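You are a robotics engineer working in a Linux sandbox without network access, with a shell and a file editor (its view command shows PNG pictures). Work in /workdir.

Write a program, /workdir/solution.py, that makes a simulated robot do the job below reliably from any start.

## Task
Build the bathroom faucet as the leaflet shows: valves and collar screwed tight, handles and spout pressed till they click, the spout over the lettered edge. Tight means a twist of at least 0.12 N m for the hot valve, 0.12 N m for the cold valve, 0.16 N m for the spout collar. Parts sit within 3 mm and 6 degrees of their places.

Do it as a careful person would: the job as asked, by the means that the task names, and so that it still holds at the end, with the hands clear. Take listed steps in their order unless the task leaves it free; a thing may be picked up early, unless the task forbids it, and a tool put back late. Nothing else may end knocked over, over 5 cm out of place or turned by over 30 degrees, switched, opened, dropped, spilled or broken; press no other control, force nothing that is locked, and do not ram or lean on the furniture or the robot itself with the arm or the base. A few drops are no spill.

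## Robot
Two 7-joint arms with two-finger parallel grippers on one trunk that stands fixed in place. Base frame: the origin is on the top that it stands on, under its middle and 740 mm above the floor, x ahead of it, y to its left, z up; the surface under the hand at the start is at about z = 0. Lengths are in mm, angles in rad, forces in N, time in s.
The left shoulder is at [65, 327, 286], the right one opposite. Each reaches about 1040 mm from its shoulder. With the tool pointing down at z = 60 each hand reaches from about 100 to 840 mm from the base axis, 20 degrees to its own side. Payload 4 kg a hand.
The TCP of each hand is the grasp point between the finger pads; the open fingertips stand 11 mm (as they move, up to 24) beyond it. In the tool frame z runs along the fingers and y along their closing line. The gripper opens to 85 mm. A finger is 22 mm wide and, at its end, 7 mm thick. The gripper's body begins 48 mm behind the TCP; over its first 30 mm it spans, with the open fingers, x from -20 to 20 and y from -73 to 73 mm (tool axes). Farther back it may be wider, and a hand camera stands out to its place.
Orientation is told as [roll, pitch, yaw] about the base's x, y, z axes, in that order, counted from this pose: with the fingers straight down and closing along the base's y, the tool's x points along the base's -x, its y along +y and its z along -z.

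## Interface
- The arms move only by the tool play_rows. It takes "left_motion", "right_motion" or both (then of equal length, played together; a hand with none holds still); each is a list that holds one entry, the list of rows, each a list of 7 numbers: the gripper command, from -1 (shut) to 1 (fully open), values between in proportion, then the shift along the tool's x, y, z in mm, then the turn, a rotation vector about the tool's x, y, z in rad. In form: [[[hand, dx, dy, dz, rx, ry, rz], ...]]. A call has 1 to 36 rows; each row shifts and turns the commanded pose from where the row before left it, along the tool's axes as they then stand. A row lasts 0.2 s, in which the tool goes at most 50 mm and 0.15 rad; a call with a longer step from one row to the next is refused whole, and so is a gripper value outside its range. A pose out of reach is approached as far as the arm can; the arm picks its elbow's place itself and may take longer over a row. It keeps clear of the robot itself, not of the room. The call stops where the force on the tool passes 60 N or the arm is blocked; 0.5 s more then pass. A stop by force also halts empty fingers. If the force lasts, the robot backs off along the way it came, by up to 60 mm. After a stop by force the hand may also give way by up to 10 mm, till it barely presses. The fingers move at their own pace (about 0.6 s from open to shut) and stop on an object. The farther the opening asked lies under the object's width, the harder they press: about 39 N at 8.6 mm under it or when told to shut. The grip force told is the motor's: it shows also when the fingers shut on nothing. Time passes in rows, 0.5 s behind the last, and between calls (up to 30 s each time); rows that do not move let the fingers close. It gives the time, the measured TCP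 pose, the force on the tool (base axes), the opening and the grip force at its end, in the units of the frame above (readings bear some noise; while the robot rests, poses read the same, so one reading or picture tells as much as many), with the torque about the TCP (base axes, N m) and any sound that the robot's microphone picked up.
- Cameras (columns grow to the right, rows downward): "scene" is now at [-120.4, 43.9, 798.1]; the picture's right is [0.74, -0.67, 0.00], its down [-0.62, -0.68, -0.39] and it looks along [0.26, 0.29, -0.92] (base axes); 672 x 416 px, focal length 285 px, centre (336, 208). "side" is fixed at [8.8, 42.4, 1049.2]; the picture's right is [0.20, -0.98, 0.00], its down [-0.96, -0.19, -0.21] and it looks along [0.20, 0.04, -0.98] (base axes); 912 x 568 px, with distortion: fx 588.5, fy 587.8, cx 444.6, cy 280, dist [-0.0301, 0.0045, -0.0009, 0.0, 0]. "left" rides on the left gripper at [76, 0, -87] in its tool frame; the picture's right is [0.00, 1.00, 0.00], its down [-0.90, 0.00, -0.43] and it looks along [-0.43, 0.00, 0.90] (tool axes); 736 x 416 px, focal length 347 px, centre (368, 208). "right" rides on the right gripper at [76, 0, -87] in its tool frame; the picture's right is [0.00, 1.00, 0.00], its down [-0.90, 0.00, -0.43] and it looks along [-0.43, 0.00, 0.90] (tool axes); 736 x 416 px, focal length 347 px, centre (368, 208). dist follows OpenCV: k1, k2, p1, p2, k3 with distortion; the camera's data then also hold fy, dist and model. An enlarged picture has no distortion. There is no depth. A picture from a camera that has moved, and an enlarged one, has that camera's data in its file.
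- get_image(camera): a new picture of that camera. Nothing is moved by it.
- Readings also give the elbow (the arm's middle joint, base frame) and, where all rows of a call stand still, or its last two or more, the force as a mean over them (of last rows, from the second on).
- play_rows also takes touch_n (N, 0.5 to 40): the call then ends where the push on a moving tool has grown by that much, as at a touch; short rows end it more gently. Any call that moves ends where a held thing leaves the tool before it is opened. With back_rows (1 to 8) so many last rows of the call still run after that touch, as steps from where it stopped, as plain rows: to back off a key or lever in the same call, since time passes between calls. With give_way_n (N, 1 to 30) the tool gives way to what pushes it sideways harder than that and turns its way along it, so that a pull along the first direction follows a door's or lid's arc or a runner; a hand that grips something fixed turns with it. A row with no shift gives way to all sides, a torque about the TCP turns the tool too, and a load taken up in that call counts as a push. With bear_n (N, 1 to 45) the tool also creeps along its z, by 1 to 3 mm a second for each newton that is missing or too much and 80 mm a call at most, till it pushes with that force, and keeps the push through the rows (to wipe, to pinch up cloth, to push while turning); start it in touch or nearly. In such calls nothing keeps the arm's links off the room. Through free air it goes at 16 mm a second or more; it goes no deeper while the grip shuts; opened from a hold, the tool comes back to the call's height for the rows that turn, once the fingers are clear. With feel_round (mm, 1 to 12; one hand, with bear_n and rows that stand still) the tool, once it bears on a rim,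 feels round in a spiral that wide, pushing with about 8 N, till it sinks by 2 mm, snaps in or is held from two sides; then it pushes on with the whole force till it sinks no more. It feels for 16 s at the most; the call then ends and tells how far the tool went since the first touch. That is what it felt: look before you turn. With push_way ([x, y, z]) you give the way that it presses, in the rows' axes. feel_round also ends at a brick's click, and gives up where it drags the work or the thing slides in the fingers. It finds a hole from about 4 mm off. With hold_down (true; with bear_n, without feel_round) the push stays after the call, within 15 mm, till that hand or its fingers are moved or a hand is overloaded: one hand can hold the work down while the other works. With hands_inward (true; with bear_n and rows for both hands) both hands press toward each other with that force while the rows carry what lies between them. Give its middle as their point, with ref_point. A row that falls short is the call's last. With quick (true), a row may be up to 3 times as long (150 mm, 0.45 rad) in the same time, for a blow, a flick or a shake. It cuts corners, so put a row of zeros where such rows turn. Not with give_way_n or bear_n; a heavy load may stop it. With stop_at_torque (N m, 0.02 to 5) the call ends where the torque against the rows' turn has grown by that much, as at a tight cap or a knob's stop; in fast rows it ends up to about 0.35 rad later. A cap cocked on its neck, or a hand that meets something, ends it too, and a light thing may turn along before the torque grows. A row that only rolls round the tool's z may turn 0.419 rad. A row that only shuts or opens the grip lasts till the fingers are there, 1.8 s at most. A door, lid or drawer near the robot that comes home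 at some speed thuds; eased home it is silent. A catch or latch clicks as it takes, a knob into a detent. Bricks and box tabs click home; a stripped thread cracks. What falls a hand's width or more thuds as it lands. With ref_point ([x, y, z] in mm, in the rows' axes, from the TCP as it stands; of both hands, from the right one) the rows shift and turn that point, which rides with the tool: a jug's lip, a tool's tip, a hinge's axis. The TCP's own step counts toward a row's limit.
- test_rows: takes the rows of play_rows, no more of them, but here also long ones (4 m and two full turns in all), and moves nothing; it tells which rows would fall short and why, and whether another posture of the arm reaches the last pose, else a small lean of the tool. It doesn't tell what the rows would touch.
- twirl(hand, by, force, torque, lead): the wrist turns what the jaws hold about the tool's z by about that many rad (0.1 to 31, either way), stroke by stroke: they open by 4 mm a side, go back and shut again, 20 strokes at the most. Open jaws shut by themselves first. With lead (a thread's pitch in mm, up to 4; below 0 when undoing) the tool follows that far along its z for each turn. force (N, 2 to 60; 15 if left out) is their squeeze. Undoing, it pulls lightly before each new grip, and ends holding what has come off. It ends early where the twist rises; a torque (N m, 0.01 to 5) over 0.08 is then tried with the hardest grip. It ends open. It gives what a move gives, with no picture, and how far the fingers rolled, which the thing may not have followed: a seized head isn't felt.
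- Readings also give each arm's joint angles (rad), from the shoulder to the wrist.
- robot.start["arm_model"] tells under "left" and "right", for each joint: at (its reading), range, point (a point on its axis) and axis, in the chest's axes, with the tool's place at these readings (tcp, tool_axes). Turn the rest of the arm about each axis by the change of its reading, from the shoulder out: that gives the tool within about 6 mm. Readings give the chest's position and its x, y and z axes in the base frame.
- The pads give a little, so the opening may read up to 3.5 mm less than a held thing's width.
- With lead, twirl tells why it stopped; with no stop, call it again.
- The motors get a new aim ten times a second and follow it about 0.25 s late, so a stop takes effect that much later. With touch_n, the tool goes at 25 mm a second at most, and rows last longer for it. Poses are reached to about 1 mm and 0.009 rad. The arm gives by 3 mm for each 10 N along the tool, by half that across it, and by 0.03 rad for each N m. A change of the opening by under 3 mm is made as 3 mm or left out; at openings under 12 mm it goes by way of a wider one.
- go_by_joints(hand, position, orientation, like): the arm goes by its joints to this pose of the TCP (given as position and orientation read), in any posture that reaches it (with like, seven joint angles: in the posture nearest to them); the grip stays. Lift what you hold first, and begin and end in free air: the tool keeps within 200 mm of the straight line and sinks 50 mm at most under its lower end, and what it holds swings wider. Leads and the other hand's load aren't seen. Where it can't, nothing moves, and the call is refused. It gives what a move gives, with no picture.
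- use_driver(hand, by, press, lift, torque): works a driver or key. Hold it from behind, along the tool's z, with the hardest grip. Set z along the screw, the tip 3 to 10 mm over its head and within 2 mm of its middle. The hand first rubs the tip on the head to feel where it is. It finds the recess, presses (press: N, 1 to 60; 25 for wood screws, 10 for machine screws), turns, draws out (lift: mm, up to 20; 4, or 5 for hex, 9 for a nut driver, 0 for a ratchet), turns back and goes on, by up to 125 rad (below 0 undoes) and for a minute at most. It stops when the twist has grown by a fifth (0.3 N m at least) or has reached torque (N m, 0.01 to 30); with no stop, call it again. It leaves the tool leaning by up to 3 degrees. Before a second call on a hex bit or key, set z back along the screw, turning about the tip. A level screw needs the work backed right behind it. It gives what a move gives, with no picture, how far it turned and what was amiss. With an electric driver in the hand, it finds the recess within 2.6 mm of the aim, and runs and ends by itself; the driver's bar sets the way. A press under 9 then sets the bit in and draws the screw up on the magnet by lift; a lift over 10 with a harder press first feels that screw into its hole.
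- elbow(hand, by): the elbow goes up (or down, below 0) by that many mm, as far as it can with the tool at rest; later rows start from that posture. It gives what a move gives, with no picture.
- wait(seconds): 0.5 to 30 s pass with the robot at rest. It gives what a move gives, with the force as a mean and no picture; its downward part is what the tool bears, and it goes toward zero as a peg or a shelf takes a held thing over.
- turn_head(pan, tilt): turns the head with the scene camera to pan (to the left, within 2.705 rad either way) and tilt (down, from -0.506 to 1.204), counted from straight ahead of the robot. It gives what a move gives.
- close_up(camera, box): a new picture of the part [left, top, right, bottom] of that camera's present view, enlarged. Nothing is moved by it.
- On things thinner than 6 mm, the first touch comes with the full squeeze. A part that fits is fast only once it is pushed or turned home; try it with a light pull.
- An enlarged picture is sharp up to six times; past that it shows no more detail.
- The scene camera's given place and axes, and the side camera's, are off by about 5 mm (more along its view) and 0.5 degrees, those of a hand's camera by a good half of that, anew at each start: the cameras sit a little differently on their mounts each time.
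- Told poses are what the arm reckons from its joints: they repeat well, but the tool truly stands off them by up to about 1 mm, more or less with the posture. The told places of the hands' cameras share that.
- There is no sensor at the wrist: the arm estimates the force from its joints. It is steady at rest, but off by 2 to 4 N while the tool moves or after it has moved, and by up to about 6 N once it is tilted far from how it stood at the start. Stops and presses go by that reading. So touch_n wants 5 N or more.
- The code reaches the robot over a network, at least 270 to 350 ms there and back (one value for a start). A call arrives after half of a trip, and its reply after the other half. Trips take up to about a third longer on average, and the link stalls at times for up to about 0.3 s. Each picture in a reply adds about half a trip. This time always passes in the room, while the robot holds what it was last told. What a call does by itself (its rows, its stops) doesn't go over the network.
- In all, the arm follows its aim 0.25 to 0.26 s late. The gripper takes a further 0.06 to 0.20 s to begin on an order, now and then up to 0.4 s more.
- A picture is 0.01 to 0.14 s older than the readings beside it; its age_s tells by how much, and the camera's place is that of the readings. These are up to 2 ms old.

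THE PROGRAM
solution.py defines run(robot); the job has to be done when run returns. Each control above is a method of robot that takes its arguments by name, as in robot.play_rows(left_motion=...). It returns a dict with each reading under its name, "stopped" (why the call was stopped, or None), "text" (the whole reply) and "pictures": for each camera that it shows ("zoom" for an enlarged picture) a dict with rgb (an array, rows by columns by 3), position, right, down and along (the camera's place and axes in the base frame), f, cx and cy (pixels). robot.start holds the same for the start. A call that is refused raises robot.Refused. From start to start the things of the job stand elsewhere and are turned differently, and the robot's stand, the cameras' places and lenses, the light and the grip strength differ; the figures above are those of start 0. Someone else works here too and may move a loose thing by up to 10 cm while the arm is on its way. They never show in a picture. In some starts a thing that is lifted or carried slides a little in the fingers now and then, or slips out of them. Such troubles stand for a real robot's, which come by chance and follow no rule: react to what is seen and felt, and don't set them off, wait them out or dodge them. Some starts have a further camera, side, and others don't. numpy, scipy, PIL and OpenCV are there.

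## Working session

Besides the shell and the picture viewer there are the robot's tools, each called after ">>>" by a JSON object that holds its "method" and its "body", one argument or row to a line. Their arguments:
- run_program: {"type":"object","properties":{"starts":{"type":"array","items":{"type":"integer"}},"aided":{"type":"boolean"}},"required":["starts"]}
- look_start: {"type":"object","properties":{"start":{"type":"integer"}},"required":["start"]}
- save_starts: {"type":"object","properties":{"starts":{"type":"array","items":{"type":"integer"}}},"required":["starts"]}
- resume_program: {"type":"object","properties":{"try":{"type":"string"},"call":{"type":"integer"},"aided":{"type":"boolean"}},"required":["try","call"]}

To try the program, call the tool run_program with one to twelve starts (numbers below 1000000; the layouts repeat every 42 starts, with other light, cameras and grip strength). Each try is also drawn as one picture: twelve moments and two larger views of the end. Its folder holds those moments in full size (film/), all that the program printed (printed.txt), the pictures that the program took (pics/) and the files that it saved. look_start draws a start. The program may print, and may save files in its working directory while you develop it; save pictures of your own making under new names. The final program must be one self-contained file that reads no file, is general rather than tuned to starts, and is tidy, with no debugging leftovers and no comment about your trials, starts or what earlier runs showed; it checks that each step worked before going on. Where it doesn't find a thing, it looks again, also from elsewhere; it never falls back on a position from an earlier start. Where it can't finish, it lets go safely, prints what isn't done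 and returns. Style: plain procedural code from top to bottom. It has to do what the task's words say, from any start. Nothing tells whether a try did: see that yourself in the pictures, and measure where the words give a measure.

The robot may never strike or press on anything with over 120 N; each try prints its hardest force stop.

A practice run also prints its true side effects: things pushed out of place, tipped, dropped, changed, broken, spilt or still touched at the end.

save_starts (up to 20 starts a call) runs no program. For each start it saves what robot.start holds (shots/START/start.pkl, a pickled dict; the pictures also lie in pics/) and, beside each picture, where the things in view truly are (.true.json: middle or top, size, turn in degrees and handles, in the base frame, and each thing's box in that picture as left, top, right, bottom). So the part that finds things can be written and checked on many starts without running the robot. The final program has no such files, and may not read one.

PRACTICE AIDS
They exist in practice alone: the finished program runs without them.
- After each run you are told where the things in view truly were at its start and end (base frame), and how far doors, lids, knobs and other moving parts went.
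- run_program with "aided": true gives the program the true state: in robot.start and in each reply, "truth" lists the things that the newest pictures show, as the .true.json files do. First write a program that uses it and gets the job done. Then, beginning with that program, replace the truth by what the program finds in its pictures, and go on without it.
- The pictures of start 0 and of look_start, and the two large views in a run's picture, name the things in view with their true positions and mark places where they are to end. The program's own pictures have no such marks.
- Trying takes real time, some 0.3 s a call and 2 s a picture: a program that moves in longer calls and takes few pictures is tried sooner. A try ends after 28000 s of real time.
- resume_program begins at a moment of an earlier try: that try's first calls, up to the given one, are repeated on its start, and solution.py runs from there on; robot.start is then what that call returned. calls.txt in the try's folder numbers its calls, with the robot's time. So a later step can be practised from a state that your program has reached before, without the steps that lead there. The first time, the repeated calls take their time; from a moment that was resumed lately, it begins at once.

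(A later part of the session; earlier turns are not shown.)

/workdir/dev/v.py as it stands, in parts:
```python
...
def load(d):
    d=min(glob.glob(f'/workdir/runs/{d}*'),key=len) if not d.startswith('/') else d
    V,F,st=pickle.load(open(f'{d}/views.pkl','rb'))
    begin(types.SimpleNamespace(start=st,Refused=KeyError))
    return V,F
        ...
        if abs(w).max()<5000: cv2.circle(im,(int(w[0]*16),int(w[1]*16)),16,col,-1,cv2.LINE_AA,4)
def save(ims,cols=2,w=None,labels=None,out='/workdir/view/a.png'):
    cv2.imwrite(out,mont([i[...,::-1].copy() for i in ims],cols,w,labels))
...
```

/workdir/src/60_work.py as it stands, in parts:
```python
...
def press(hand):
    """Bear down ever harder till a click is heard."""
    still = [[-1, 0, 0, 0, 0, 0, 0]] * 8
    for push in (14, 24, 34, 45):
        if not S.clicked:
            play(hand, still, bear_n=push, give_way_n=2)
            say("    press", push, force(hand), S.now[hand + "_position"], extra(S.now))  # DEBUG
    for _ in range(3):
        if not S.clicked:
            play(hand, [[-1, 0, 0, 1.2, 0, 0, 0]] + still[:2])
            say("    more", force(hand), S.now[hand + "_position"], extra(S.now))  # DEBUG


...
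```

```bash
cd /workdir; sed -n 1120,1560p solution.py
```

```text
def seat(name, height):
    """The part's pose over its place on the plate, at this height."""
    return S.things["plate"] @ flat(SEATS[name].x, SEATS[name].y, math.pi * (name == "spout"), height)


def holds(name, pose):
    """Where the part can be gripped: each a grip, and a frame whose z is the bar that the jaws close across.

    It is fitted by the first; the others serve to get a lying part out of a tight spot."""
    kind = kind_of(name)
    if abs(pose[2, 2]) > 0.7 or kind == "rod":
        return [(GRIPS[kind], pose)]
    if kind == "spout":
        bends = [pose @ frame(BEND_MIDDLE, rot(Y * a)) @ frame(-BEND_RADIUS * X) for a in (0.9, 1.57, 2.3)]
        return [(GRIPS["lying spout"], pose)] + [(GRIPS["bend"], bend) for bend in bends]
    length = SOLIDS[kind][-1][3]
    across = frame(apply(pose, Z * length / 2), rot(turn_onto(Z, np.cross(pose[:3, 2], Z))))
    return [(GRIPS[kind], pose), (SimpleNamespace(height=0, width=length, lowest=-99), across)]


def grasp_of(grip, bar, closing, lean):
    """The tool pose for a hold, closing along a level direction and leaning about it."""
    axis, axes = bar[:3, 2], rot(closing * lean) @ np.c_[np.cross(closing, -Z), closing, -Z]
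    tip = apply(bar, (0, 0, grip.height)) + 10 * axes[:, 2]
    tip += axis * max(0, grip.lowest - (tip - bar[:3, 3]) @ axis + 11 * abs(axes[:, 0] @ axis)) * (axis[2] > -0.5)
    tip += Z * max(0, 2.2 - tip[2] + 11 * abs(axes[2, 0]))
    return frame(tip - fingertip(grip.width) * axes[:, 2], axes)


def closings(name, pose):
    """Level directions along which the jaws can close on the part, in groups that grip it alike."""
    if abs(pose[2, 2]) < (0.9 if name == "spout" else 0.99):
        return [[s * unit(np.cross(pose[:3, 2], Z))] for s in (1, -1)]
    if name == "spout":
        return [[s * unit(pose[:3, 1] * (1, 1, 0))] for s in (1, -1)]
    return [[rot(Z * a) @ Y for a in TURNS]]


def in_grasp(name, pose, tool):
    """The part in the tool frame; a round part is given the turn that puts its y along the tool's y, or else x."""
    held = inverse(tool) @ pose
    return held if name == "spout" else held @ flat(0, 0, heading(held[int(abs(held[1, 2]) < 0.7), :2]) - math.pi / 2)


def stance(hand, paths, balls, solids):
    """The best of several tool paths for one hand, with its posture and cost, or None."""
    paths = [path for path in map(np.array, paths) if in_reach(hand, path).all()]
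    if not paths:
        return None
    paths = np.array(paths)
    free = tool_clearance(paths.reshape(-1, 4, 4), balls, solids).reshape(len(paths), -1).min(1)
    reach = paths[:, 1, :3, 3] - S.arms[hand].wrist * paths[:, 1, :3, 2] - S.arms[hand].shoulder
    facing = (paths[:, 1, :3, 0] * unit(reach * (1, 1, 0))).sum(1)
    costs = 1 / (1 + np.maximum(free, 0)) + 0.1 * np.abs(facing) + np.abs(np.linalg.norm(reach, axis=1) - 500) / 500
    costs += S.chance * S.random.random(len(costs))
    found = []
    for k in [k for k in np.argsort(costs) if free[k] > 0][:16]:
        best = best_posture(hand, paths[k], balls, solids)
        if best:
            found.append(SimpleNamespace(hand=hand, above=paths[k, 0], at=paths[k, 1], path=paths[k], posture=best[0],
                                         cost=costs[k] + best[1] + 0.15 * parked(hand) + S.chance * S.random.random()))
        if len(found) == 3:
            break
    return min(found, key=lambda f: f.cost, default=None)


def surroundings(hand, name):
    return things_about([name]) + robot_about(hand, PARKED) + S.bumps


def either_hand(name, paths, balls):
    """The better of the two hands' stances for work on this part, or None."""
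    found = [stance(hand, paths, balls, surroundings(hand, name)) for hand in HANDS]
    return min(filter(None, found), key=lambda f: f.cost, default=None)


def lift_for(name):
    return 45 if name in ("rod", "spout") else 22


def fit_for_fitting(grip, pose, tool):
    """Whether the tool is near enough to the part's axis, without the camera seeing a long part end-on."""
    sight = angle_between(pose[:3, 2], (tool @ MOUNT)[:3, 3] - apply(pose, Z * grip.height))
    return angle_between(pose[:3, 2], -tool[:3, 2]) <= grip.slant and sight >= grip.sight


def picks(name, pose, to_fit):
    """The ways to take the part where it is: all, or those by which it can be fitted."""
    tilt, solids = angle_between(pose[:3, 2], Z), {hand: surroundings(hand, name) for hand in HANDS}
    for hold, (grip, bar) in enumerate(holds(name, pose)[:1 if to_fit else None]):
        leans = LEANS[:7 if hold else None] + (tilt, -tilt) * (0.14 < tilt < 0.9)
        for lean, group in itertools.product(leans, closings(name, bar)):
            tools = [grasp_of(grip, bar, closing, lean) for closing in group]
            palm = distance(solids_of(name, pose), apply(tools[0], [(x, 0, -62) for x in (-15, 0, 15)])).min()
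            for hand in HANDS if palm > 20 and (not to_fit or fit_for_fitting(grip, pose, tools[0])) else ():
                paths = [[backed(tool), tool, moved(tool, Z * lift_for(name))] for tool in tools]
                pick = stance(hand, paths, hand_balls(grip.width + JAW_ROOM), solids[hand])
                if pick:
                    pick.in_tool, pick.grip, pick.hold, pick.lean = in_grasp(name, pose, pick.at), grip, hold, lean
                    hides_its_end = name == "spout" and to_fit and pick.in_tool[0, 0] > 0.3
                    pick.cost += abs(lean) + 2 * lean ** 2 + 0.3 * (hold > 0) + 2 * hides_its_end
                    yield pick


def set_down(name, pick, poses, rise):
    """The best way to bring the part, held as in this pick, straight down to one of the poses, or None."""
    tools = [tool for tool in np.array(poses) @ inverse(pick.in_tool) if tool[2, 2] < -0.3]
    place = stance(pick.hand, [[moved(tool, Z * rise), tool] for tool in tools],
                   hand_balls(pick.grip.width + JAW_ROOM), surroundings(pick.hand, name))
    if place:
        lean = angle_between(place.at[:3, 2], -Z)
        place.cost += lean + 2 * lean ** 2
    return place


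def spun(name, pose):
    """The poses that serve as well for this part; a spout taken off the table may go in askew, to be turned later."""
    turns = TURNS if name != "spout" else SWIVELS if name in S.toppled else [0]
    return [pose @ flat(0, 0, a) for a in turns]


def seat_poses(name):
    """The poses at which the part is let go in its place, and the height from which it comes down."""
    return spun(name, seat(name, SEATS[name].rest)), SEATS[name].entry - SEATS[name].rest + 20


def rests(name):
    """Poses on free table where the part can be put down to be taken anew; each as a list of equals."""
    spots = table_spots(30, 130) + 20 * Z
    room = distance(things_about([name]) + trunk_solids(), spots)
    reach = np.array([np.abs(np.linalg.norm(spots - arm.shoulder, axis=1) - 500) for arm in S.arms.values()])
    chosen = []
    for k in np.argsort(reach.min(0) / 4 + reach.max(0) / 8 - np.minimum(room, 90) - np.minimum(spots[:, 0], 250) / 2):
        if room[k] > 45 + 45 * (name == "spout") and all(np.linalg.norm(spots[k] - c) > 100 for c in chosen):
            chosen.append(spots[k])
    for x, y, _ in chosen[:4] if GRIPS[kind_of(name)].stands else ():
        yield spun(name, flat(x, y))
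    lying = [pose for pose in attitudes(name, True) if abs(pose[2, 2]) < 0.2]
    for x, y, _ in chosen[:4]:
        for pose in S.random.permutation(lying)[:14]:
            pose = moved(pose, (x, y, 0))
            yield [pose] if name == "spout" else [pose, pose @ flat(0, 0, math.pi)]


def best_way(name, options, poses, rise):
    """The cheapest of the first few picks from which the part can be set down at one of the poses, or None."""
    ways = []
    for pick in options:
        place = set_down(name, pick, poses, rise)
        if place:
            ways.append(SimpleNamespace(pick=pick, cost=pick.cost + place.cost, rests=[]))
        if len(ways) == (8 if kind_of(name) in ("valve", "spout") else 2):
            break
    return min(ways, key=lambda way: way.cost, default=None)


def straight_way(name, pose):
    return best_way(name, picks(name, pose, True), *seat_poses(name))


def drag_shifts(name, pose):
    """Level shifts that leave the part freer for the jaws without running it into something, the best first."""
    grip, others = holds(name, pose)[0][0], things_about([name]) + trunk_solids()
    balls, hand = load_balls(name, pose), hand_balls(grip.width + JAW_ROOM)
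    tools = np.array([grasp_of(grip, pose, closing, lean) for group in closings(name, pose)
                      for closing in group[::3] for lean in LEANS[:7]])

    def merit(shift):
        gaps = [(distance(others, balls[:, :3] + t * shift) - balls[:, 3]).min() for t in np.linspace(0, 2, 9)]
        free = [tool_clearance(moved(tools, t * shift), hand, others) for t in (0.7, 1.5)]
        edge = not on_table((pose[:3, 3] + 2 * shift)[None], 40)[0]
        return (np.log(np.exp(np.minimum(free, 0) / 6).sum()) + min(min(gaps[:6]) - min(gaps[0], 3), 0)
                - 5 * edge + (0.1 + S.chance / 2) * S.random.random())

    return sorted((rot(Z * a) @ X * 45 for a in TURNS), key=merit, reverse=True)


def leads_on(name, rest):
    """Whether the part can go on from a rest: to its place, or if it is a stout one that lies, onto its foot."""
    if GRIPS[kind_of(name)].stands and rest[2, 2] < 0.5:
        return any(pick.in_tool[2, 2] < -0.66 for pick in picks(name, rest, False))
    return straight_way(name, rest) is not None


def way_by_rest(name, pose):
    """A way to a rest on the table from which the part can go on to its place, or None."""
    options = sorted(picks(name, pose, False), key=lambda pick: pick.cost)
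    for poses in rests(name) if options else ():
        able = [pick for pick in options if ((np.array(poses) @ inverse(pick.in_tool))[:, 2, 2] < -0.55).any()]
        if able and leads_on(name, poses[0]):
            way = best_way(name, able, poses, 45)
            if way:
                way.rests = [poses]
                return way
    return None


# ---------------------------------------------------------------- looking for things

def on_table(points, margin=10):
    place = apply(inverse(S.things["plate"]), points)[:, :2]
    return ((place > S.table[0] + margin) & (place < S.table[1] - margin)).all(1)


def table_spots(step, margin):
    """A grid on the table, as far as the arms reach."""
    low, high = S.table + [[margin], [-margin]]
    spots = apply(S.things["plate"], [(x, y, 0) for x in np.arange(low[0], high[0], step)
                                      for y in np.arange(low[1], high[1], step)])
    return spots[np.min([np.linalg.norm(spots - arm.shoulder, axis=1) for arm in S.arms.values()], 0) < 850]


def near(point, radius):
    return lambda points: np.linalg.norm((points - point)[:, :2], axis=1) < radius


def in_sight(eye, points, solids):
    """Which points the eye sees past big things."""
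    along = np.linspace(0.03, 0.85, 24)[:, None, None]
    return distance(solids, points + along * (eye - points)).min(0) > 0


def notice(name, view, within=on_table, least=SURE):
    """Note where the thing is, if the picture shows it."""
    found = spot(name, view, within)
    if found and found.quality > least:
        S.things[name], S.last_seen[name] = found.pose, middle_of(name, found.pose)
        return True
    return False


def missing():
    """What is still to be found; the plain grey covers come last, as other things may pass for them."""
    names = [name for name in (*BLOCKS, "spout", *ROUND) if name not in S.things]
    return sorted(names, key=lambda name: "cover" in name)


def notice_missing(names, view):
    """Look for these things in the picture, rod and spout by way of their block; tells whether all parts are found."""
    if "spout block" not in names and {"rod", "spout"} & set(names):
        notice("spout block", view, least=0.5)
    for name in names:
        by_block = name == "rod" and "spout block" in S.things
        if not (by_block and notice(name, view, near(S.things["spout block"][:3, 3], 60))):
            notice(name, view)
    return all(name in S.things or name in BLOCKS for name in names)


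def measure_table(view):
    """The table's edges in the plate's frame; the wall is taken to stand at the far one."""
    top = cv2.morphologyEx((colour_map(view, "table") > 0.5).astype(np.uint8), cv2.MORPH_OPEN, np.ones((3, 3)))
    pixels = np.argwhere(top)
    pieces, ways = cv2.connectedComponents(top)[1][tuple(pixels.T)], rays(view, pixels[:, ::-1])
    points = view.pose[:3, 3] + ways * view.pose[2, 3] / np.maximum(-ways[:, 2:], 0.05)
    points = apply(inverse(S.things["plate"]), points)[:, :2]
    points = points[np.isin(pieces, pieces[np.linalg.norm(points, axis=1) < 400])]
    S.table = np.percentile(points, [0.1, 99.7], axis=0)
    (near_edge, right), (far_edge, left) = S.table
    S.things["wall"] = S.things["plate"] @ frame(X * far_edge)
    S.fences = placed(S.things["plate"], [(x, y, 0, 250, 1000, 1000, 0)
                                          for x, y in ((near_edge - 1100, 0), (0, right - 1100), (0, left + 1100))])


def find_plate():
    """Find plate, table and leaflet with the head alone, before an arm moves."""
    for pan in (None, 0, 0.8, -0.8, 0.4, -0.4):
        if pan is not None:
            call("turn_head", pan=pan, tilt=1.15)
        view = snap("scene")
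        if notice("plate", view, near(np.zeros(3), 900), 0.15):
            rough = S.things.pop("plate")[:3, 3]
            if notice("plate", snap("scene", rough, 170), near(rough, 40), 0.33):
                measure_table(view)
                notice("leaflet", view)
                return
    raise Trouble("the plate is not to be seen")


def head_views(about):
    """Enlarged pictures from the head that cover the table, the nearest to a point first."""
    for hand in HANDS:
        park(hand)
    call("turn_head", pan=0.0, tilt=1.15)
    wide, spots = snap("scene"), table_spots(40, 20)
    spots = spots[in_picture(wide, project(wide, spots), 15)]
    while len(spots):
        nearest = spots[np.linalg.norm(spots - about, axis=1).argmin()]
        point = spots[np.linalg.norm(spots - nearest, axis=1) < 230].mean(0)
        view = snap("scene", point, 220)
        yield view
        spots = spots[~in_picture(view, project(view, spots), 35) & (spots != nearest).any(1)]


def viewpoints(hand, point, far, tips):
    """Postures, with their costs, from which the hand's camera has the point in the middle of its picture."""
    solids, found = surroundings(hand, None), []
    for tip in tips:
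        for yaw in TURNS[::2]:
            tool = frame(axes=rot(Z * yaw) @ TOOL_DOWN @ rot(Y * tip))
            tool = moved(tool, point - apply(tool @ MOUNT, (0, 0, far)))
            tall = [solid for solid in solids if distance([solid], point[None])[0] > 15]
            if in_sight((tool @ MOUNT)[:3, 3], point[None], tall)[0]:
                found += filter(None, [best_posture(hand, [tool], present_balls(hand) + (0, 0, 0, 10), solids)])
        if len(found) > 3:
            break
    return found


def look_at(point, far, chance=0.0, tips=(0.44, 0.1, 0.75, -0.2)):
    """Bring a hand's camera over the point and tell which; chance varies the choice of the viewpoint."""
    options = [SimpleNamespace(hand=hand, posture=posture,
                               cost=cost + 0.5 * parked(hand) + (chance + S.chance) * S.random.random())
               for hand in HANDS for posture, cost in viewpoints(hand, point, far, tips)]
    for option in sorted(options, key=lambda option: option.cost)[:4]:
        with contextlib.suppress(Trouble):
            go(option)
            return option.hand
    return None


def hand_views(about, seen):
    """Pictures from the hands of what the views so far did not show, then of the whole table anew."""
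    for chance in (0, 3):
        spots = table_spots(30, 20) + 12 * Z
        spots = spots[distance(trunk_solids() + things_about(PARTS), spots) > 8]
        for _ in range(9):
            for view in seen:
                solids = view.hiding + things_about(["wall"])
                hidden = [~in_sight(view.pose[:3, 3], spots + shift, solids) for shift in ring(0, 15)[0][::3]]
                spots = spots[~in_picture(view, project(view, spots), 25) | np.any(hidden, 0)]
            if not len(spots):
                break
            apart = np.linalg.norm(spots[:, None] - spots, axis=2)
            point = spots[((apart < 130) @ np.exp(-np.linalg.norm(spots - about, axis=1) / 130)).argmax()]
            spots, hand, seen = spots[np.linalg.norm(spots - point, axis=1) > 50], look_at(point, 340, chance), []
            if hand:
                seen = [snap(hand)]
                yield seen[0]
        seen = []


def fit_mount(views):
    """The plate's pose and the camera's move on its mount that agree with all the views."""
    screens, rows, places = things_about(["plate"]), [], []
    for view in views:
        rough = shake("plate", cover_up(view, view.hiding), S.things["plate"], (9, 9, 4, 0, 0, 0.02), 5)
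        found = fit("plate", [view], rough, (3, 3, 3, 0, 0, 0.02), (2.5, 2, 1.2, 0.8), screens)
        rows.append(found.match ** 2 * np.c_[X, Y, -view.pose[:3, :3]])
        places.append(found.match ** 2 * (found.pose[:3, 3] - S.things["plate"][:3, 3]))
    x, y, *shift = np.linalg.lstsq(np.vstack([*rows, 0.02 * np.eye(5)]), np.r_[(*places, [0] * 5)], rcond=None)[0]
    for view in views:
        view.pose = view.pose @ frame(shift)
    rough = moved(S.things["plate"], (x, y, -S.things["plate"][2, 3]))
    found = fit("plate", views, rough, (3, 3, 0, 0, 0, 0.02), (3, 2, 1.2, 0.8, 0.5, 0.5), screens,
                (3, 3, 5, 0.006, 0.006, 0.006))
    found.mount = frame(shift) @ found.mount
    return found


def calibrate(hand):
    """Find how the hand's camera truly sits, and the plate's exact place, from pictures taken all round it."""
    park(other(hand))
    point = apply(S.things["plate"], (-10, 0, 40))
    for far in (270, 310, 240):
        round_it = sorted((q for q, _ in viewpoints(hand, point, far, (0, 0.3, -0.3, 0.5))), key=lambda q: q[6])
        views = []
        for k in np.unique(np.linspace(0, len(round_it) - 1, 4).round().astype(int)) if round_it else ():
            with contextlib.suppress(Trouble):
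                travel(hand, round_it[k])
                views.append(snap(hand, point, 95))
        found = views and fit_mount(views)
        if found and found.match > 0.4:
            if not S.plates:
                S.head_error = found.pose @ inverse(S.things["plate"])
                S.things = {name: S.head_error @ pose for name, pose in S.things.items()}
            S.plates[hand], S.mount[hand] = found.pose, S.mount[hand] @ found.mount
            return


def near_views(point, far, count):
    """Pictures of a place from the hands, enlarged and whole, from several sides."""
    for k in range(count):
        hand = look_at(point, far, 3 * (k > 0))
        if hand:
            yield snap(hand, point, 110)
            yield snap(hand)


def block_views(names):
    """Pictures of the spout block, if what stands in it is wanted: the spout may hide the rod."""
    if "spout block" in S.things and {"rod", "spout"} & set(names):
        yield from near_views(apply(S.things["spout block"], 60 * Z), 290, 3)


def survey():
    """Find all that is on the table."""
    find_plate()
    middle, seen = S.things["plate"][:3, 3], []
    for hand in HANDS:
        park(hand)
    call("turn_head", pan=0.0, tilt=1.15)
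    wide = snap("scene")
    notice("plate", snap("scene", middle, 170), near(middle, 40), 0.33)
    measure_table(wide)
    for name in BLOCKS:
        notice(name, wide, least=0.45)
    for pan in (0.4, -0.4, 0.8, -0.8):
        if notice("leaflet", wide, least=0.45):
            break
        call("turn_head", pan=pan, tilt=1.0)
        wide = snap("scene")
    for view in head_views(middle):
        seen.append(view)
        if notice_missing(missing(), view):
            break
    for hand in HANDS:
        calibrate(hand)
    for view in block_views(missing()):
        if notice_missing([name for name in missing() if name in ("rod", "spout")], view):
            break
    for view in itertools.islice(hand_views(middle, seen), 5) if set(missing()) - set(BLOCKS) else ():
        if notice_missing(missing(), view):
            break


def views_for(name):
    """Ever more pictures to look for a lost part in: where it was last, from the head, from all over the table."""
    about, seen = S.last_seen.get(name, S.things["plate"][:3, 3]) * (1, 1, 0) + 15 * Z, []
    yield from near_views(about, 330, int(name in S.last_seen))
    yield from block_views([name])
    S.toppled.add(name)
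    for view in head_views(about):
        seen.append(view)
        yield view
    yield from hand_views(about, seen)


def locate(name):
    """The part's pose; it is searched for if it is not known."""
    if name in S.last_seen and name not in S.things and near(seat(name, 0)[:3, 3], 60)(S.last_seen[name][None])[0]:
        sight_seat(None, name)
```

```bash
cd /workdir; head -150 runs/040_start88/calls.txt | cut -c1-150; ls runs/040_start88/pics | head -60
```

```text
1 0.2 s get_image
2 1.2 s close_up
3 6.7 s go_by_joints
4 9.8 s go_by_joints
5 12.6 s go_by_joints
6 14.0 s turn_head
7 14.4 s get_image
8 14.8 s close_up
9 19.7 s turn_head
10 20.0 s get_image
11 20.4 s close_up
12 23.2 s close_up
13 24.5 s close_up
14 26.1 s close_up
15 27.2 s close_up
16 28.2 s close_up
17 29.1 s close_up
18 29.9 s close_up
19 30.8 s close_up
20 31.5 s close_up
21 32.0 s close_up
22 32.7 s close_up
23 40.6 s go_by_joints
24 47.9 s go_by_joints
25 48.2 s close_up
26 55.5 s go_by_joints
27 55.8 s close_up
28 61.2 s go_by_joints
29 61.6 s close_up
30 68.9 s go_by_joints
31 69.2 s close_up
32 73.2 s go_by_joints
33 76.1 s go_by_joints
34 83.3 s go_by_joints
35 90.4 s go_by_joints
36 90.8 s close_up
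37 98.1 s go_by_joints
38 98.4 s close_up
39 103.8 s go_by_joints
40 104.1 s close_up
41 110.8 s go_by_joints
42 111.1 s close_up
43 117.8 s go_by_joints
44 118.1 s close_up
45 124.2 s go_by_joints
46 124.5 s get_image
47 127.8 s go_by_joints
48 128.1 s get_image
49 132.4 s go_by_joints
50 137.4 s go_by_joints
51 137.8 s get_image
52 140.4 s go_by_joints
53 143.1 s go_by_joints
54 145.9 s go_by_joints
55 149.8 s go_by_joints
56 150.1 s get_image
57 153.9 s go_by_joints
58 154.2 s get_image
59 156.5 s play_rows
60 163.8 s go_by_joints
61 170.9 s go_by_joints
62 171.2 s get_image
63 172.2 s close_up
64 174.2 s play_rows
65 175.2 s play_rows
66 176.2 s play_rows
67 178.4 s play_rows
68 179.8 s play_rows
69 180.8 s play_rows
70 184.4 s go_by_joints
71 188.4 s go_by_joints
72 192.4 s go_by_joints
73 194.3 s go_by_joints
74 194.7 s close_up
75 196.0 s close_up
76 197.2 s play_rows
77 198.4 s play_rows
78 200.0 s play_rows
79 201.4 s play_rows
80 202.6 s play_rows
81 203.0 s close_up
82 205.2 s play_rows
83 209.4 s go_by_joints
84 213.8 s go_by_joints
85 214.1 s close_up
86 215.3 s play_rows
87 217.4 s play_rows
88 225.5 s twirl
89 227.8 s play_rows
90 236.1 s twirl
91 238.7 s play_rows
92 246.7 s twirl
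93 249.4 s play_rows
94 257.5 s twirl
95 260.1 s play_rows
96 268.6 s twirl
97 271.3 s play_rows
98 279.7 s twirl
99 282.3 s play_rows
100 290.6 s twirl
101 293.4 s play_rows
102 301.7 s twirl
103 304.4 s play_rows
104 312.7 s twirl
105 315.2 s play_rows
106 323.6 s twirl
107 326.3 s play_rows
108 334.6 s twirl
109 337.3 s play_rows
110 352.9 s twirl
111 355.3 s play_rows
112 369.4 s twirl
113 371.6 s play_rows
114 385.0 s twirl
115 387.3 s play_rows
116 401.3 s twirl
117 402.6 s play_rows
118 402.9 s close_up
119 405.4 s play_rows
120 408.1 s go_by_joints
121 410.8 s go_by_joints
122 413.8 s go_by_joints
123 416.8 s go_by_joints
124 417.1 s get_image
125 417.9 s close_up
126 419.7 s play_rows
127 420.7 s play_rows
128 421.7 s play_rows
129 423.8 s play_rows
130 425.2 s play_rows
131 426.2 s play_rows
132 430.2 s go_by_joints
133 434.7 s go_by_joints
134 435.1 s close_up
135 436.4 s close_up
136 437.6 s play_rows
137 438.6 s play_rows
138 440.3 s play_rows
139 441.6 s play_rows
140 442.8 s play_rows
141 443.1 s close_up
142 445.6 s play_rows
143 448.5 s go_by_joints
144 451.4 s go_by_joints
145 454.5 s go_by_joints
146 457.7 s go_by_joints
147 458.0 s close_up
148 459.2 s play_rows
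149 462.0 s play_rows
150 470.4 s twirl
000_left.json
000_left.png
000_right.json
000_right.png
000_scene.json
000_scene.png
000_side.json
000_side.png
001_scene.json
001_scene.png
002_zoom.json
002_zoom.png
009_scene.json
009_scene.png
010_zoom.json
010_zoom.png
013_scene.json
013_scene.png
014_zoom.json
014_zoom.png
015_zoom.json
015_zoom.png
016_zoom.json
016_zoom.png
017_zoom.json
017_zoom.png
019_zoom.json
019_zoom.png
020_zoom.json
020_zoom.png
021_zoom.json
021_zoom.png
022_zoom.json
022_zoom.png
023_zoom.json
023_zoom.png
024_zoom.json
024_zoom.png
026_zoom.json
026_zoom.png
027_zoom.json
027_zoom.png
032_zoom.json
032_zoom.png
035_zoom.json
035_zoom.png
038_zoom.json
038_zoom.png
041_zoom.json
041_zoom.png
049_zoom.json
049_zoom.png
052_zoom.json
052_zoom.png
055_zoom.json
055_zoom.png
058_zoom.json
058_zoom.png
061_zoom.json
061_zoom.png
```

```bash
cd /workdir; sed -n 1560,2005p solution.py
```

```text
        sight_seat(None, name)
    if name not in S.things and not any(notice_missing([name], view) for view in views_for(name)):
        S.misses.clear()
        raise Trouble(f"the {name} is not to be found")
    return S.things[name]


def look_closer(hand, name):
    """Measure a part from over it, and see what has changed about it; tells whether it is still thereabouts."""
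    place, size = middle_of(name, S.things[name]), 95 if name == "spout" else 50
    wide = snap(hand)
    for thing in (*BLOCKS, "spout", *ROUND):
        if thing != name and thing not in S.done:
            before = middle_of(thing, S.things[thing]) if thing in S.things else place
            if np.linalg.norm(before - place) < 220:
                notice(thing, wide, near(before, 150), 0.45)
    close = snap(hand, place, size)
    if notice(name, close, near(place, size), 0.33) or notice(name, wide, near(place, 160)):
        return True
    pose = S.things.pop(name)
    found = track(name, cover_up(close, close.hiding), pose, (4, 4, 0.5, 0, 0, 0.05), place, things_about(["wall"]))
    if found.match > 0.6:
        S.things[name] = found.pose
    else:
        S.misses.append((name, place))
    return name in S.things


def sight_plate(hand, name):
    """Lay the plate anew on a picture from over the part's place, so that the arm's own errors drop out."""
    view = snap(hand, seat(name, 45)[:3, 3], 85)
    screens = things_about(["plate"]) + (solids_of(name, view.tool @ S.held.in_tool) if S.held else [])
    known = S.plates.get(hand, S.things["plate"])
    cover_up(view, view.hiding)
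    found = fit("plate", [view], known, (1.5, 1.5, 0.7, 0, 0, 0.004), (2, 1.2, 0.8, 0.5), screens)
    S.things["plate"] = found.pose if found.match > 0.2 and gap(found.pose, known)[0] < 3.5 else known


def sight_load(in_doubt):
    """See how the part lies in the jaws: it may have shifted, or swung about the closing line.

    A valve's depth and tilt show poorly, so it is taken to lie as it was gripped unless there is cause for doubt."""
    held = S.held
    name, height = ("spout end", 30) if held.name == "spout" else (held.name, 0.6 * held.grip.height)
    pads, valve = Z * (fingertip(held.grip.width) - 12), kind_of(name) == "valve"
    for size in (45, 90):
        view = snap(held.hand, apply(S.aim[held.hand] @ held.in_tool, Z * height), size)
        view.pose = S.mount[held.hand]
        cover_up(view, finger_solids(np.eye(4), opening(held.hand)))
        best = max((track(name, view, held.in_tool @ flat(0, 0, roll), (2, 0.5, 5, 0.015, 0.2, 0), pads)
                    for roll in TURNS[:4 if valve else 1]), key=lambda found: found.match)
        if best.match > 0.5:
            shift = middle_of(name, best.pose) - middle_of(name, held.in_tool)
            aside = np.linalg.norm(np.cross(shift, unit(pads - MOUNT[:3, 3])))
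            if in_doubt or not valve or aside > 1.5 or angle_between(best.pose[:3, 2], held.in_tool[:3, 2]) > 0.16:
                held.in_tool = in_grasp(held.name, best.pose, np.eye(4))
            return


def seated(hand, name):
    """Note the part's pose if the hand's camera shows it standing in its place."""
    heights, kind = SEATS[name], kind_of(name)
    pose = seat(name, (heights.rest + heights.home) / 2)
    spread = (0.5, 0.5, 1 + (heights.rest - heights.home) / 2, 0.008, 0.008, {"valve": 0.5, "spout": 0.15}.get(kind, 0))
    view = snap(hand, middle_of(name, seat(name, heights.rest)), 80 if name == "spout" else 45)
    cover_up(view, view.hiding)
    best = max((track(name, view, each, spread, pose[:3, 3], things_about([name, "wall"]))
                for each in (spun(name, pose) if name == "spout" else [pose])), key=lambda found: found.match)
    if best.match < {"spout": 0.45, "rod": 0.68}.get(name, 0.55):
        return False
    S.things[name] = best.pose
    return True


def sight_seat(hand, name):
    """The part's pose in the plate's frame, seen from here or else from other sides; None if it is not in its place."""
    point = middle_of(name, seat(name, SEATS[name].rest))
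    for hand in itertools.chain([hand], (look_at(point, 230, 3 * k, (-0.1, 0.1, 0.9)) for k in range(3))):
        if hand and seated(hand, name):
            return inverse(S.things["plate"]) @ S.things[name]
    lose(name, point)
    return None


# ---------------------------------------------------------------- handling the parts

def withdraw(hand, by=HOVER):
    glide(hand, backed(S.aim[hand], by))


def lose(name, where):
    """Note that a part has left the jaws or its place, and may lie anyhow."""
    S.things.pop(name, None)
    S.held, S.last_seen[name] = None, where
    S.toppled.add(name)


def check_load():
    """Make sure that the part is still between the jaws."""
    held = S.held
    if opening(held.hand) < held.grip.width - 7:
        lose(held.name, tool_pose(held.hand)[:3, 3])
        raise Trouble(f"the {held.name} has slipped out")


def come_down(hand, goal, touch=10):
    """Bring the tool gently to a pose along its own axis; tells whether it got there."""
    glide(hand, backed(goal, 32))
    glide(hand, goal, touch_n=touch)
    return gap(tool_pose(hand), goal)[0] < 4


def go_over(name, way, width):
    """Bring a hand over a loose part and look at it again; tells whether it lies about as it did."""
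    planned, hand = S.things[name], way.hand
    spare = tool_clearance(way.above[None], hand_balls(width), surroundings(hand, name))[0]
    set_opening(hand, width + np.clip(spare, 0, 15))
    go(way)
    return (look_closer(hand, name) and angle_between(S.things[name][:3, 2], planned[:3, 2]) < 0.3
            and np.linalg.norm(middle_of(name, S.things[name]) - middle_of(name, planned)) < 25)


def take(name, way):
    """Go over the part, look again, grip it and lift it; tells whether it lay as the pick was planned."""
    pick, hand = way.pick, way.pick.hand
    if not go_over(name, pick, pick.grip.width + JAW_ROOM):
        return False
    pose = S.things[name]
    grip, bar = holds(name, pose)[:pick.hold + 1][-1]
    closing = max((c for group in closings(name, bar) for c in group), key=lambda c: c @ pick.at[:3, 1])
    grasp = grasp_of(grip, bar, closing, pick.lean)
    if gap(grasp, pick.at)[1] > 0.3 or not best_posture(
            hand, [backed(grasp), grasp], hand_balls(pick.grip.width + JAW_ROOM - 2), surroundings(hand, name)):
        return False
    set_opening(hand, pick.grip.width + JAW_ROOM)
    glide(hand, backed(grasp))
    if come_down(hand, grasp):
        set_opening(hand, 0)
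        if -5 < opening(hand) - pick.grip.width < 2.5:
            aside = apply(inverse(tool_pose(hand)) @ bar, Z * grip.height)[1]
            S.held = SimpleNamespace(hand=hand, name=name, grip=grip, rests=way.rests,
                                     in_tool=in_grasp(name, pose, tool_pose(hand) @ frame(Y * aside)))
            del S.things[name]
            glide(hand, moved(S.aim[hand], Z * lift_for(name)))
            check_load()
            return True
        set_opening(hand, pick.grip.width + JAW_ROOM)
    withdraw(hand)
    S.misses.append((name, middle_of(name, pose)))
    lose(name, middle_of(name, pose))
    raise Trouble(f"the jaws missed the {name}")


def let_go():
    """Open the jaws a little and draw the hand back."""
    held, S.held = S.held, None
    S.things[held.name] = tool_pose(held.hand) @ held.in_tool
    S.last_seen[held.name] = middle_of(held.name, S.things[held.name])
    set_opening(held.hand, held.grip.width + JAW_ROOM)
    withdraw(held.hand)


def lower(tool, margin, beyond):
    """Lower the held part from a little above this tool pose till it touches; gives how high it stayed."""
    hand = S.held.hand
    glide(hand, moved(tool, Z * margin))
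    check_load()
    glide(hand, moved(tool, -Z * beyond), touch_n=6)
    check_load()
    return tool_pose(hand)[2, 3] - tool[2, 3]


def put_aside(choices):
    """Put the held part down on the table, at the first of the rests that the arm can get to."""
    held = S.held
    for poses in choices:
        place = set_down(held.name, held, moved(np.array(poses), 5 * Z), 40)
        if place:
            go(place)
            lower(place.at, 10, 9)
            S.toppled.add(held.name)
            return let_go()
    raise Trouble(f"there is no place to put the {held.name} down")


def insert(name):
    """Bring the held part into its place till it rests, and let go; tells whether it went in.

    The spout is let go just short of its catch, as it no longer turns once it has clicked."""
    held, heights, beyond = S.held, SEATS[name], -3 if name == "spout" else 8
    hand, depth, place = held.hand, heights.entry - heights.rest, None
    for attempt in range(5):
        poses, rise = seat_poses(name)
        place = place or set_down(name, held, poses, rise)
        if not place:
            return False
        go(place)
        check_load()
        sight_load(attempt > 1)
        sight_plate(hand, name)
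        tool = min(np.array(seat_poses(name)[0]) @ inverse(held.in_tool), key=lambda pose: gap(pose, place.at)[1])
        if gap(tool, place.at)[1] > 0.12:
            place = None
            continue
        glide(hand, moved(tool, Z * rise))
        high = lower(tool, depth + 5, beyond)
        if high > min(depth / 2, 6) and attempt and abs(high - depth) < 4:
            play(hand, [[-1, 0, 0, 0, 0, 0, 0]] * 2, bear_n=8, feel_round=4, push_way=(-S.aim[hand][2, :3]).tolist())
            check_load()
            high = S.aim[hand][2, 3] - tool[2, 3]
            high = lower(moved(S.aim[hand], -Z * high), high + 1, beyond)
        if -6 < high <= min(depth / 2, 6):
            let_go()
            return True
        glide(hand, moved(S.aim[hand], Z * (rise - high)))
        check_load()
    return False


def drag(name):
    """Slide a part that the jaws can't get at toward free table, with the shut fingertips on its top."""
    def top():
        points = apply(S.things[name], (0, 0, GRIPS[kind_of(name)].height)) + np.outer(np.arange(40), Z)
        return points[distance(solids_of(name, S.things[name]), points) <= 0][-1]

    point = top()
    for shift, aside, lean in itertools.product(drag_shifts(name, S.things[name])[:6], (0, 5), (0, 0.3, 0.6)):
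        axes = [rot(Z * a) @ TOOL_DOWN @ rot(Y * s * lean) for a in TURNS[::2] for s in {1, -1 if lean else 1}]
        tools = [frame(point + each @ (0, aside, -fingertip(0)), each) for each in axes]
        way = either_hand(name, [[backed(tool), tool, moved(tool, shift)] for tool in tools], hand_balls(2))
        if way:
            break
    else:
        lose(name, point)
        raise Trouble(f"no hand can get at the {name}")
    hand = way.hand
    if not go_over(name, way, 45):
        return
    at = moved(way.at, top() - point)
    set_opening(hand, 0)
    glide(hand, backed(at), backed(at, 14))
    glide(hand, backed(at, -6), touch_n=6)
    glide(hand, moved(S.aim[hand], shift), step=4, bear_n=7, give_way_n=15)
    withdraw(hand)
    S.things[name] = moved(S.things[name], 0.7 * shift)
    set_opening(hand, 50)
    look_closer(hand, name)


def fetch(name):
    """One go at taking the part, so that it can go to its place or else to a better rest."""
    pose = locate(name)
    if in_place(name):
        return
    first, second = (way_by_rest, straight_way) if misses_at(name, pose) else (straight_way, way_by_rest)
    way = first(name, pose) or second(name, pose)
    if way:
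        take(name, way)
    else:
        drag(name)


def deliver(name):
    """Bring the held part to its place; where that can't be done, put it down to take it anew."""
    held = S.held
    check_load()
    if not held.rests and insert(name):
        sight_seat(held.hand, name)
    else:
        put_aside(itertools.chain(held.rests, rests(name)))


def stand_over(name, paths, width):
    """Bring a hand over the part in its place; gives the hand and its path, laid on the plate as seen from there."""
    before = S.things["plate"]
    way = either_hand(name, paths, hand_balls(width))
    if not way:
        return None
    set_opening(way.hand, width)
    go(way)
    sight_plate(way.hand, name)
    way.path = S.things["plate"] @ inverse(before) @ way.path
    return way


def screw(name):
    """Turn a valve or the collar in, stroke by stroke, till the twist is there twice running."""
    heights, grip, pitch = SEATS[name], GRIPS[kind_of(name)], PITCHES[kind_of(name)]
    home = seat(name, heights.home + 4)
    tools = [grasp_of(grip, home, rot(Z * a) @ home[:3, 1], 0) for a in TURNS]
    for steps in (8, 4, 2) if kind_of(name) == "valve" else (8, 6, 4, 2):
        paths = [[backed(tool, 50)] + [tool @ flat(0, 0, a) for a in TURNS[:steps + 1]] for tool in tools]
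        way = stand_over(name, paths, grip.width + 17)
        if way:
            break
    else:
        raise Trouble(f"no hand can turn the {name}")
    hand, bottom, stops = way.hand, way.path[1], 0
    rise = np.clip(S.things[name][2, 3] - heights.home, 0, heights.rest - heights.home + 1)
    if not come_down(hand, backed(bottom, rise)):
        withdraw(hand, 45)
        raise Trouble(f"the jaws can't get round the {name}")
    for _ in range(int(45 / TURNS[steps])):
        lead = pitch if rise > 0 else 0.01
        reply = call("twirl", hand=hand, by=float(TURNS[steps]), force=15, torque=TWIST, lead=lead)
        rise = max(rise - pitch * abs(reply.get("fingers rolled", 0)) / (2 * math.pi), 0)
        S.aim[hand], S.grip[hand] = tool_pose(hand), 2 * opening(hand) / FULL_WIDTH - 1
        stops = stops + 1 if "twist" in reply["text"] else 0
        tight = stops > (1 if abs(reply.get("fingers rolled", 0)) < 0.3 else 3)
        if tight or "hold nothing" in reply["text"]:
            break
        roll = rotvec(S.aim[hand][:3, :3].T @ bottom[:3, :3])[2]
        rows = [[S.grip[hand], 0, 0, 0, 0, 0, roll / 6]] * 6
        change = inverse(S.aim[hand] @ flat(0, 0, roll)) @ backed(bottom, rise)
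        play(hand, rows + [[S.grip[hand], *change[:3, 3].tolist(), *rotvec(change[:3, :3]).tolist()]])
    withdraw(hand, 50)
    found = sight_seat(hand, name)
    return tight and found is not None and abs(found[2, 3] - heights.home) < 2.2


def press(hand):
    """Bear down ever harder till a click is heard."""
    still = [[-1, 0, 0, 0, 0, 0, 0]] * 8
    for push in (14, 24, 34, 45):
        if not S.clicked:
            play(hand, still, bear_n=push, give_way_n=2)
    for _ in range(3):
        if not S.clicked:
            play(hand, [[-1, 0, 0, 1.2, 0, 0, 0]] + still[:2])


def press_handle(name):
    """Press a handle home with the shut fingertips."""
    top = seat(name, SEATS[name].home + SOLIDS["handle"][0][3] + fingertip(0))
    tools = [top @ frame(axes=rot(Z * a) @ TOOL_DOWN) for a in TURNS]
    way = stand_over(name, [[backed(tool, 20), tool] for tool in tools], 0)
    if not way:
        raise Trouble(f"no hand can press the {name}")
    glide(way.hand, backed(way.path[1], 10))
    glide(way.hand, way.path[1], touch_n=6)
    press(way.hand)
    withdraw(way.hand, 30)
    set_opening(way.hand, 60)
    sight_seat(way.hand, name)


def spout_askew():
    """By how much the spout was last seen to be turned away from the lettered edge."""
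    return wrap(heading(S.things["spout"][:3, 0]) - heading(-S.things["plate"][:3, 0]))


def press_spout():
    """Turn the spout over the lettered edge and press it home; if it has clicked in askew, pull it up first."""
    goal, askew, width = seat("spout", SEATS["spout"].rest), spout_askew(), GRIPS["spout"].width + JAW_ROOM + 8
    tools = [backed(grasp_of(GRIPS["spout"], goal, s * goal[:3, 1], 0), 16) for s in (1, -1)]
    paths = [[backed(tool @ flat(0, 0, -askew), 55), tool @ flat(0, 0, -askew), tool] for tool in tools]
    way = stand_over("spout", paths, width)
    if not way:
        raise Trouble("no hand can press the spout")
    hand, square = way.hand, way.path[2]
    seated(hand, "spout")
    grasp = square @ flat(0, 0, -spout_askew())
    if come_down(hand, grasp):
        set_opening(hand, 0)
        if S.clicked:
            glide(hand, backed(grasp, 15), backed(square, 15), step=2, turn=0.05)
            S.clicked = False
        glide(hand, square, step=2, turn=0.05)
        press(hand)
        glide(hand, backed(tool_pose(hand), 1))
        set_opening(hand, width)
    withdraw(hand, 55)
    sight_seat(hand, "spout")


def fasten(name):
    """Finish a part that rests in its place; tells whether it is done."""
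    kind = kind_of(name)
    if kind in PITCHES:
        return screw(name)
    if kind == "spout":
        if not S.clicked or abs(spout_askew()) > ASKEW:
            press_spout()
        return in_place(name) and S.clicked and abs(spout_askew()) <= ASKEW
    if kind == "handle" and not S.clicked:
        press_handle(name)
    if kind == "rod":
        sight_seat(None, name)
    return in_place(name) and (S.clicked or kind != "handle")


def in_place(name):
    """Whether the part was last seen standing in its place."""
    if name not in S.things:
        return False
    found, heights = inverse(S.things["plate"]) @ S.things[name], SEATS[name]
    return (math.hypot(found[0, 3] - heights.x, found[1, 3] - heights.y) < 5 and found[2, 2] > 0.98
            and heights.home - 7 < found[2, 3] < heights.rest + 4)


def install(name):
    """Bring a part to its place and fasten it, going on from whatever happens to it on the way."""
    S.clicked, last = False, "it is not fast"
    for attempt in range(30):
        S.chance = np.clip(0.25 * (attempt - 2), 0, 2)
        try:
            if not S.held and not in_place(name):
                fetch(name)
            if S.held:
                S.clicked = False
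                deliver(name)
            if in_place(name) and fasten(name):
                return
        except (Trouble, S.robot.Refused) as trouble:
            last = trouble
    raise Trouble(f"the {name} could not be fitted ({last})")


def clear_hands():
    """Put down what is still held and take the arms away."""
    if S.held:
        with contextlib.suppress(Trouble, S.robot.Refused):
            put_aside(rests(S.held.name))
    if S.held:
        tool = S.aim[S.held.hand]
        glide(S.held.hand, moved(tool, -Z * tool[2, 3]), touch_n=6)
        let_go()
    for hand in HANDS if "wall" in S.things else ():
        with contextlib.suppress(Trouble, S.robot.Refused):
            park(hand)


def run(robot):
    begin(robot)
    try:
        survey()
        for name in PARTS:
            install(name)
            S.done.append(name)
        if sight_seat(None, "rod") is None:
            S.done.remove("rod")
            install("rod")
        print("The faucet is built.")
    except (Trouble, robot.Refused) as trouble:
        print(f"Stopped: {trouble}. Not done: {', '.join(name for name in PARTS if name not in S.done)}.")
    clear_hands()
```

```bash
cd /workdir; cat runs/040_start88/pics/015_zoom.json; cat > dev/w1.py <<'E'
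import sys,json,glob,os,numpy as np,cv2
run=sys.argv[1]; P=np.array([float(a) for a in sys.argv[2].split(',')]); n=int(sys.argv[3]); skip=int(sys.argv[4]) if len(sys.argv)>4 else 0
fs=sorted(glob.glob(f'/workdir/runs/{run}/pics/*.json'),key=lambda f:int(os.path.basename(f).split('_')[0]))
tiles=[]
for f in fs:
    j=json.load(open(f)); 
    if 'position' not in j: continue
    A=np.c_[j['right'],j['down'],j['along']]; s=(P-j['position'])@A
    if s[2]<50: continue
    fl=j.get('f',j.get('fx')); px=np.array([j['cx'],j['cy']])+fl*s[:2]/s[2]
    im=cv2.imread(f[:-5]+'.png'); h,w=im.shape[:2]
    if not(10<px[0]<w-10 and 10<px[1]<h-10): continue
    r=50*fl/s[2]
    if r<30: continue
    M=np.array([[100/r,0,100-px[0]*100/r],[0,100/r,100-px[1]*100/r]])
    t=cv2.warpAffine(im,M,(200,200)); cv2.putText(t,os.path.basename(f)[:-5],(2,14),0,0.45,(0,255,255),1); tiles.append(t)
tiles=tiles[skip:skip+n]
while len(tiles)%6: tiles.append(np.zeros((200,200,3),np.uint8))
cv2.imwrite('/workdir/view/a.png',np.vstack([np.hstack(tiles[i:i+6]) for i in range(0,len(tiles),6)]))
E
python3 dev/w1.py 040_start88 372,-179,13 24
```

```text
{"position": [-98.9, -0.1, 799.7], "right": [-0.0007, -1.0, 0.0], "down": [-0.9123, 0.0006, -0.4095], "along": [0.4095, -0.0003, -0.9123], "f": 792.4, "cx": 346.0, "cy": 126.3, "age_s": 0.121}
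```

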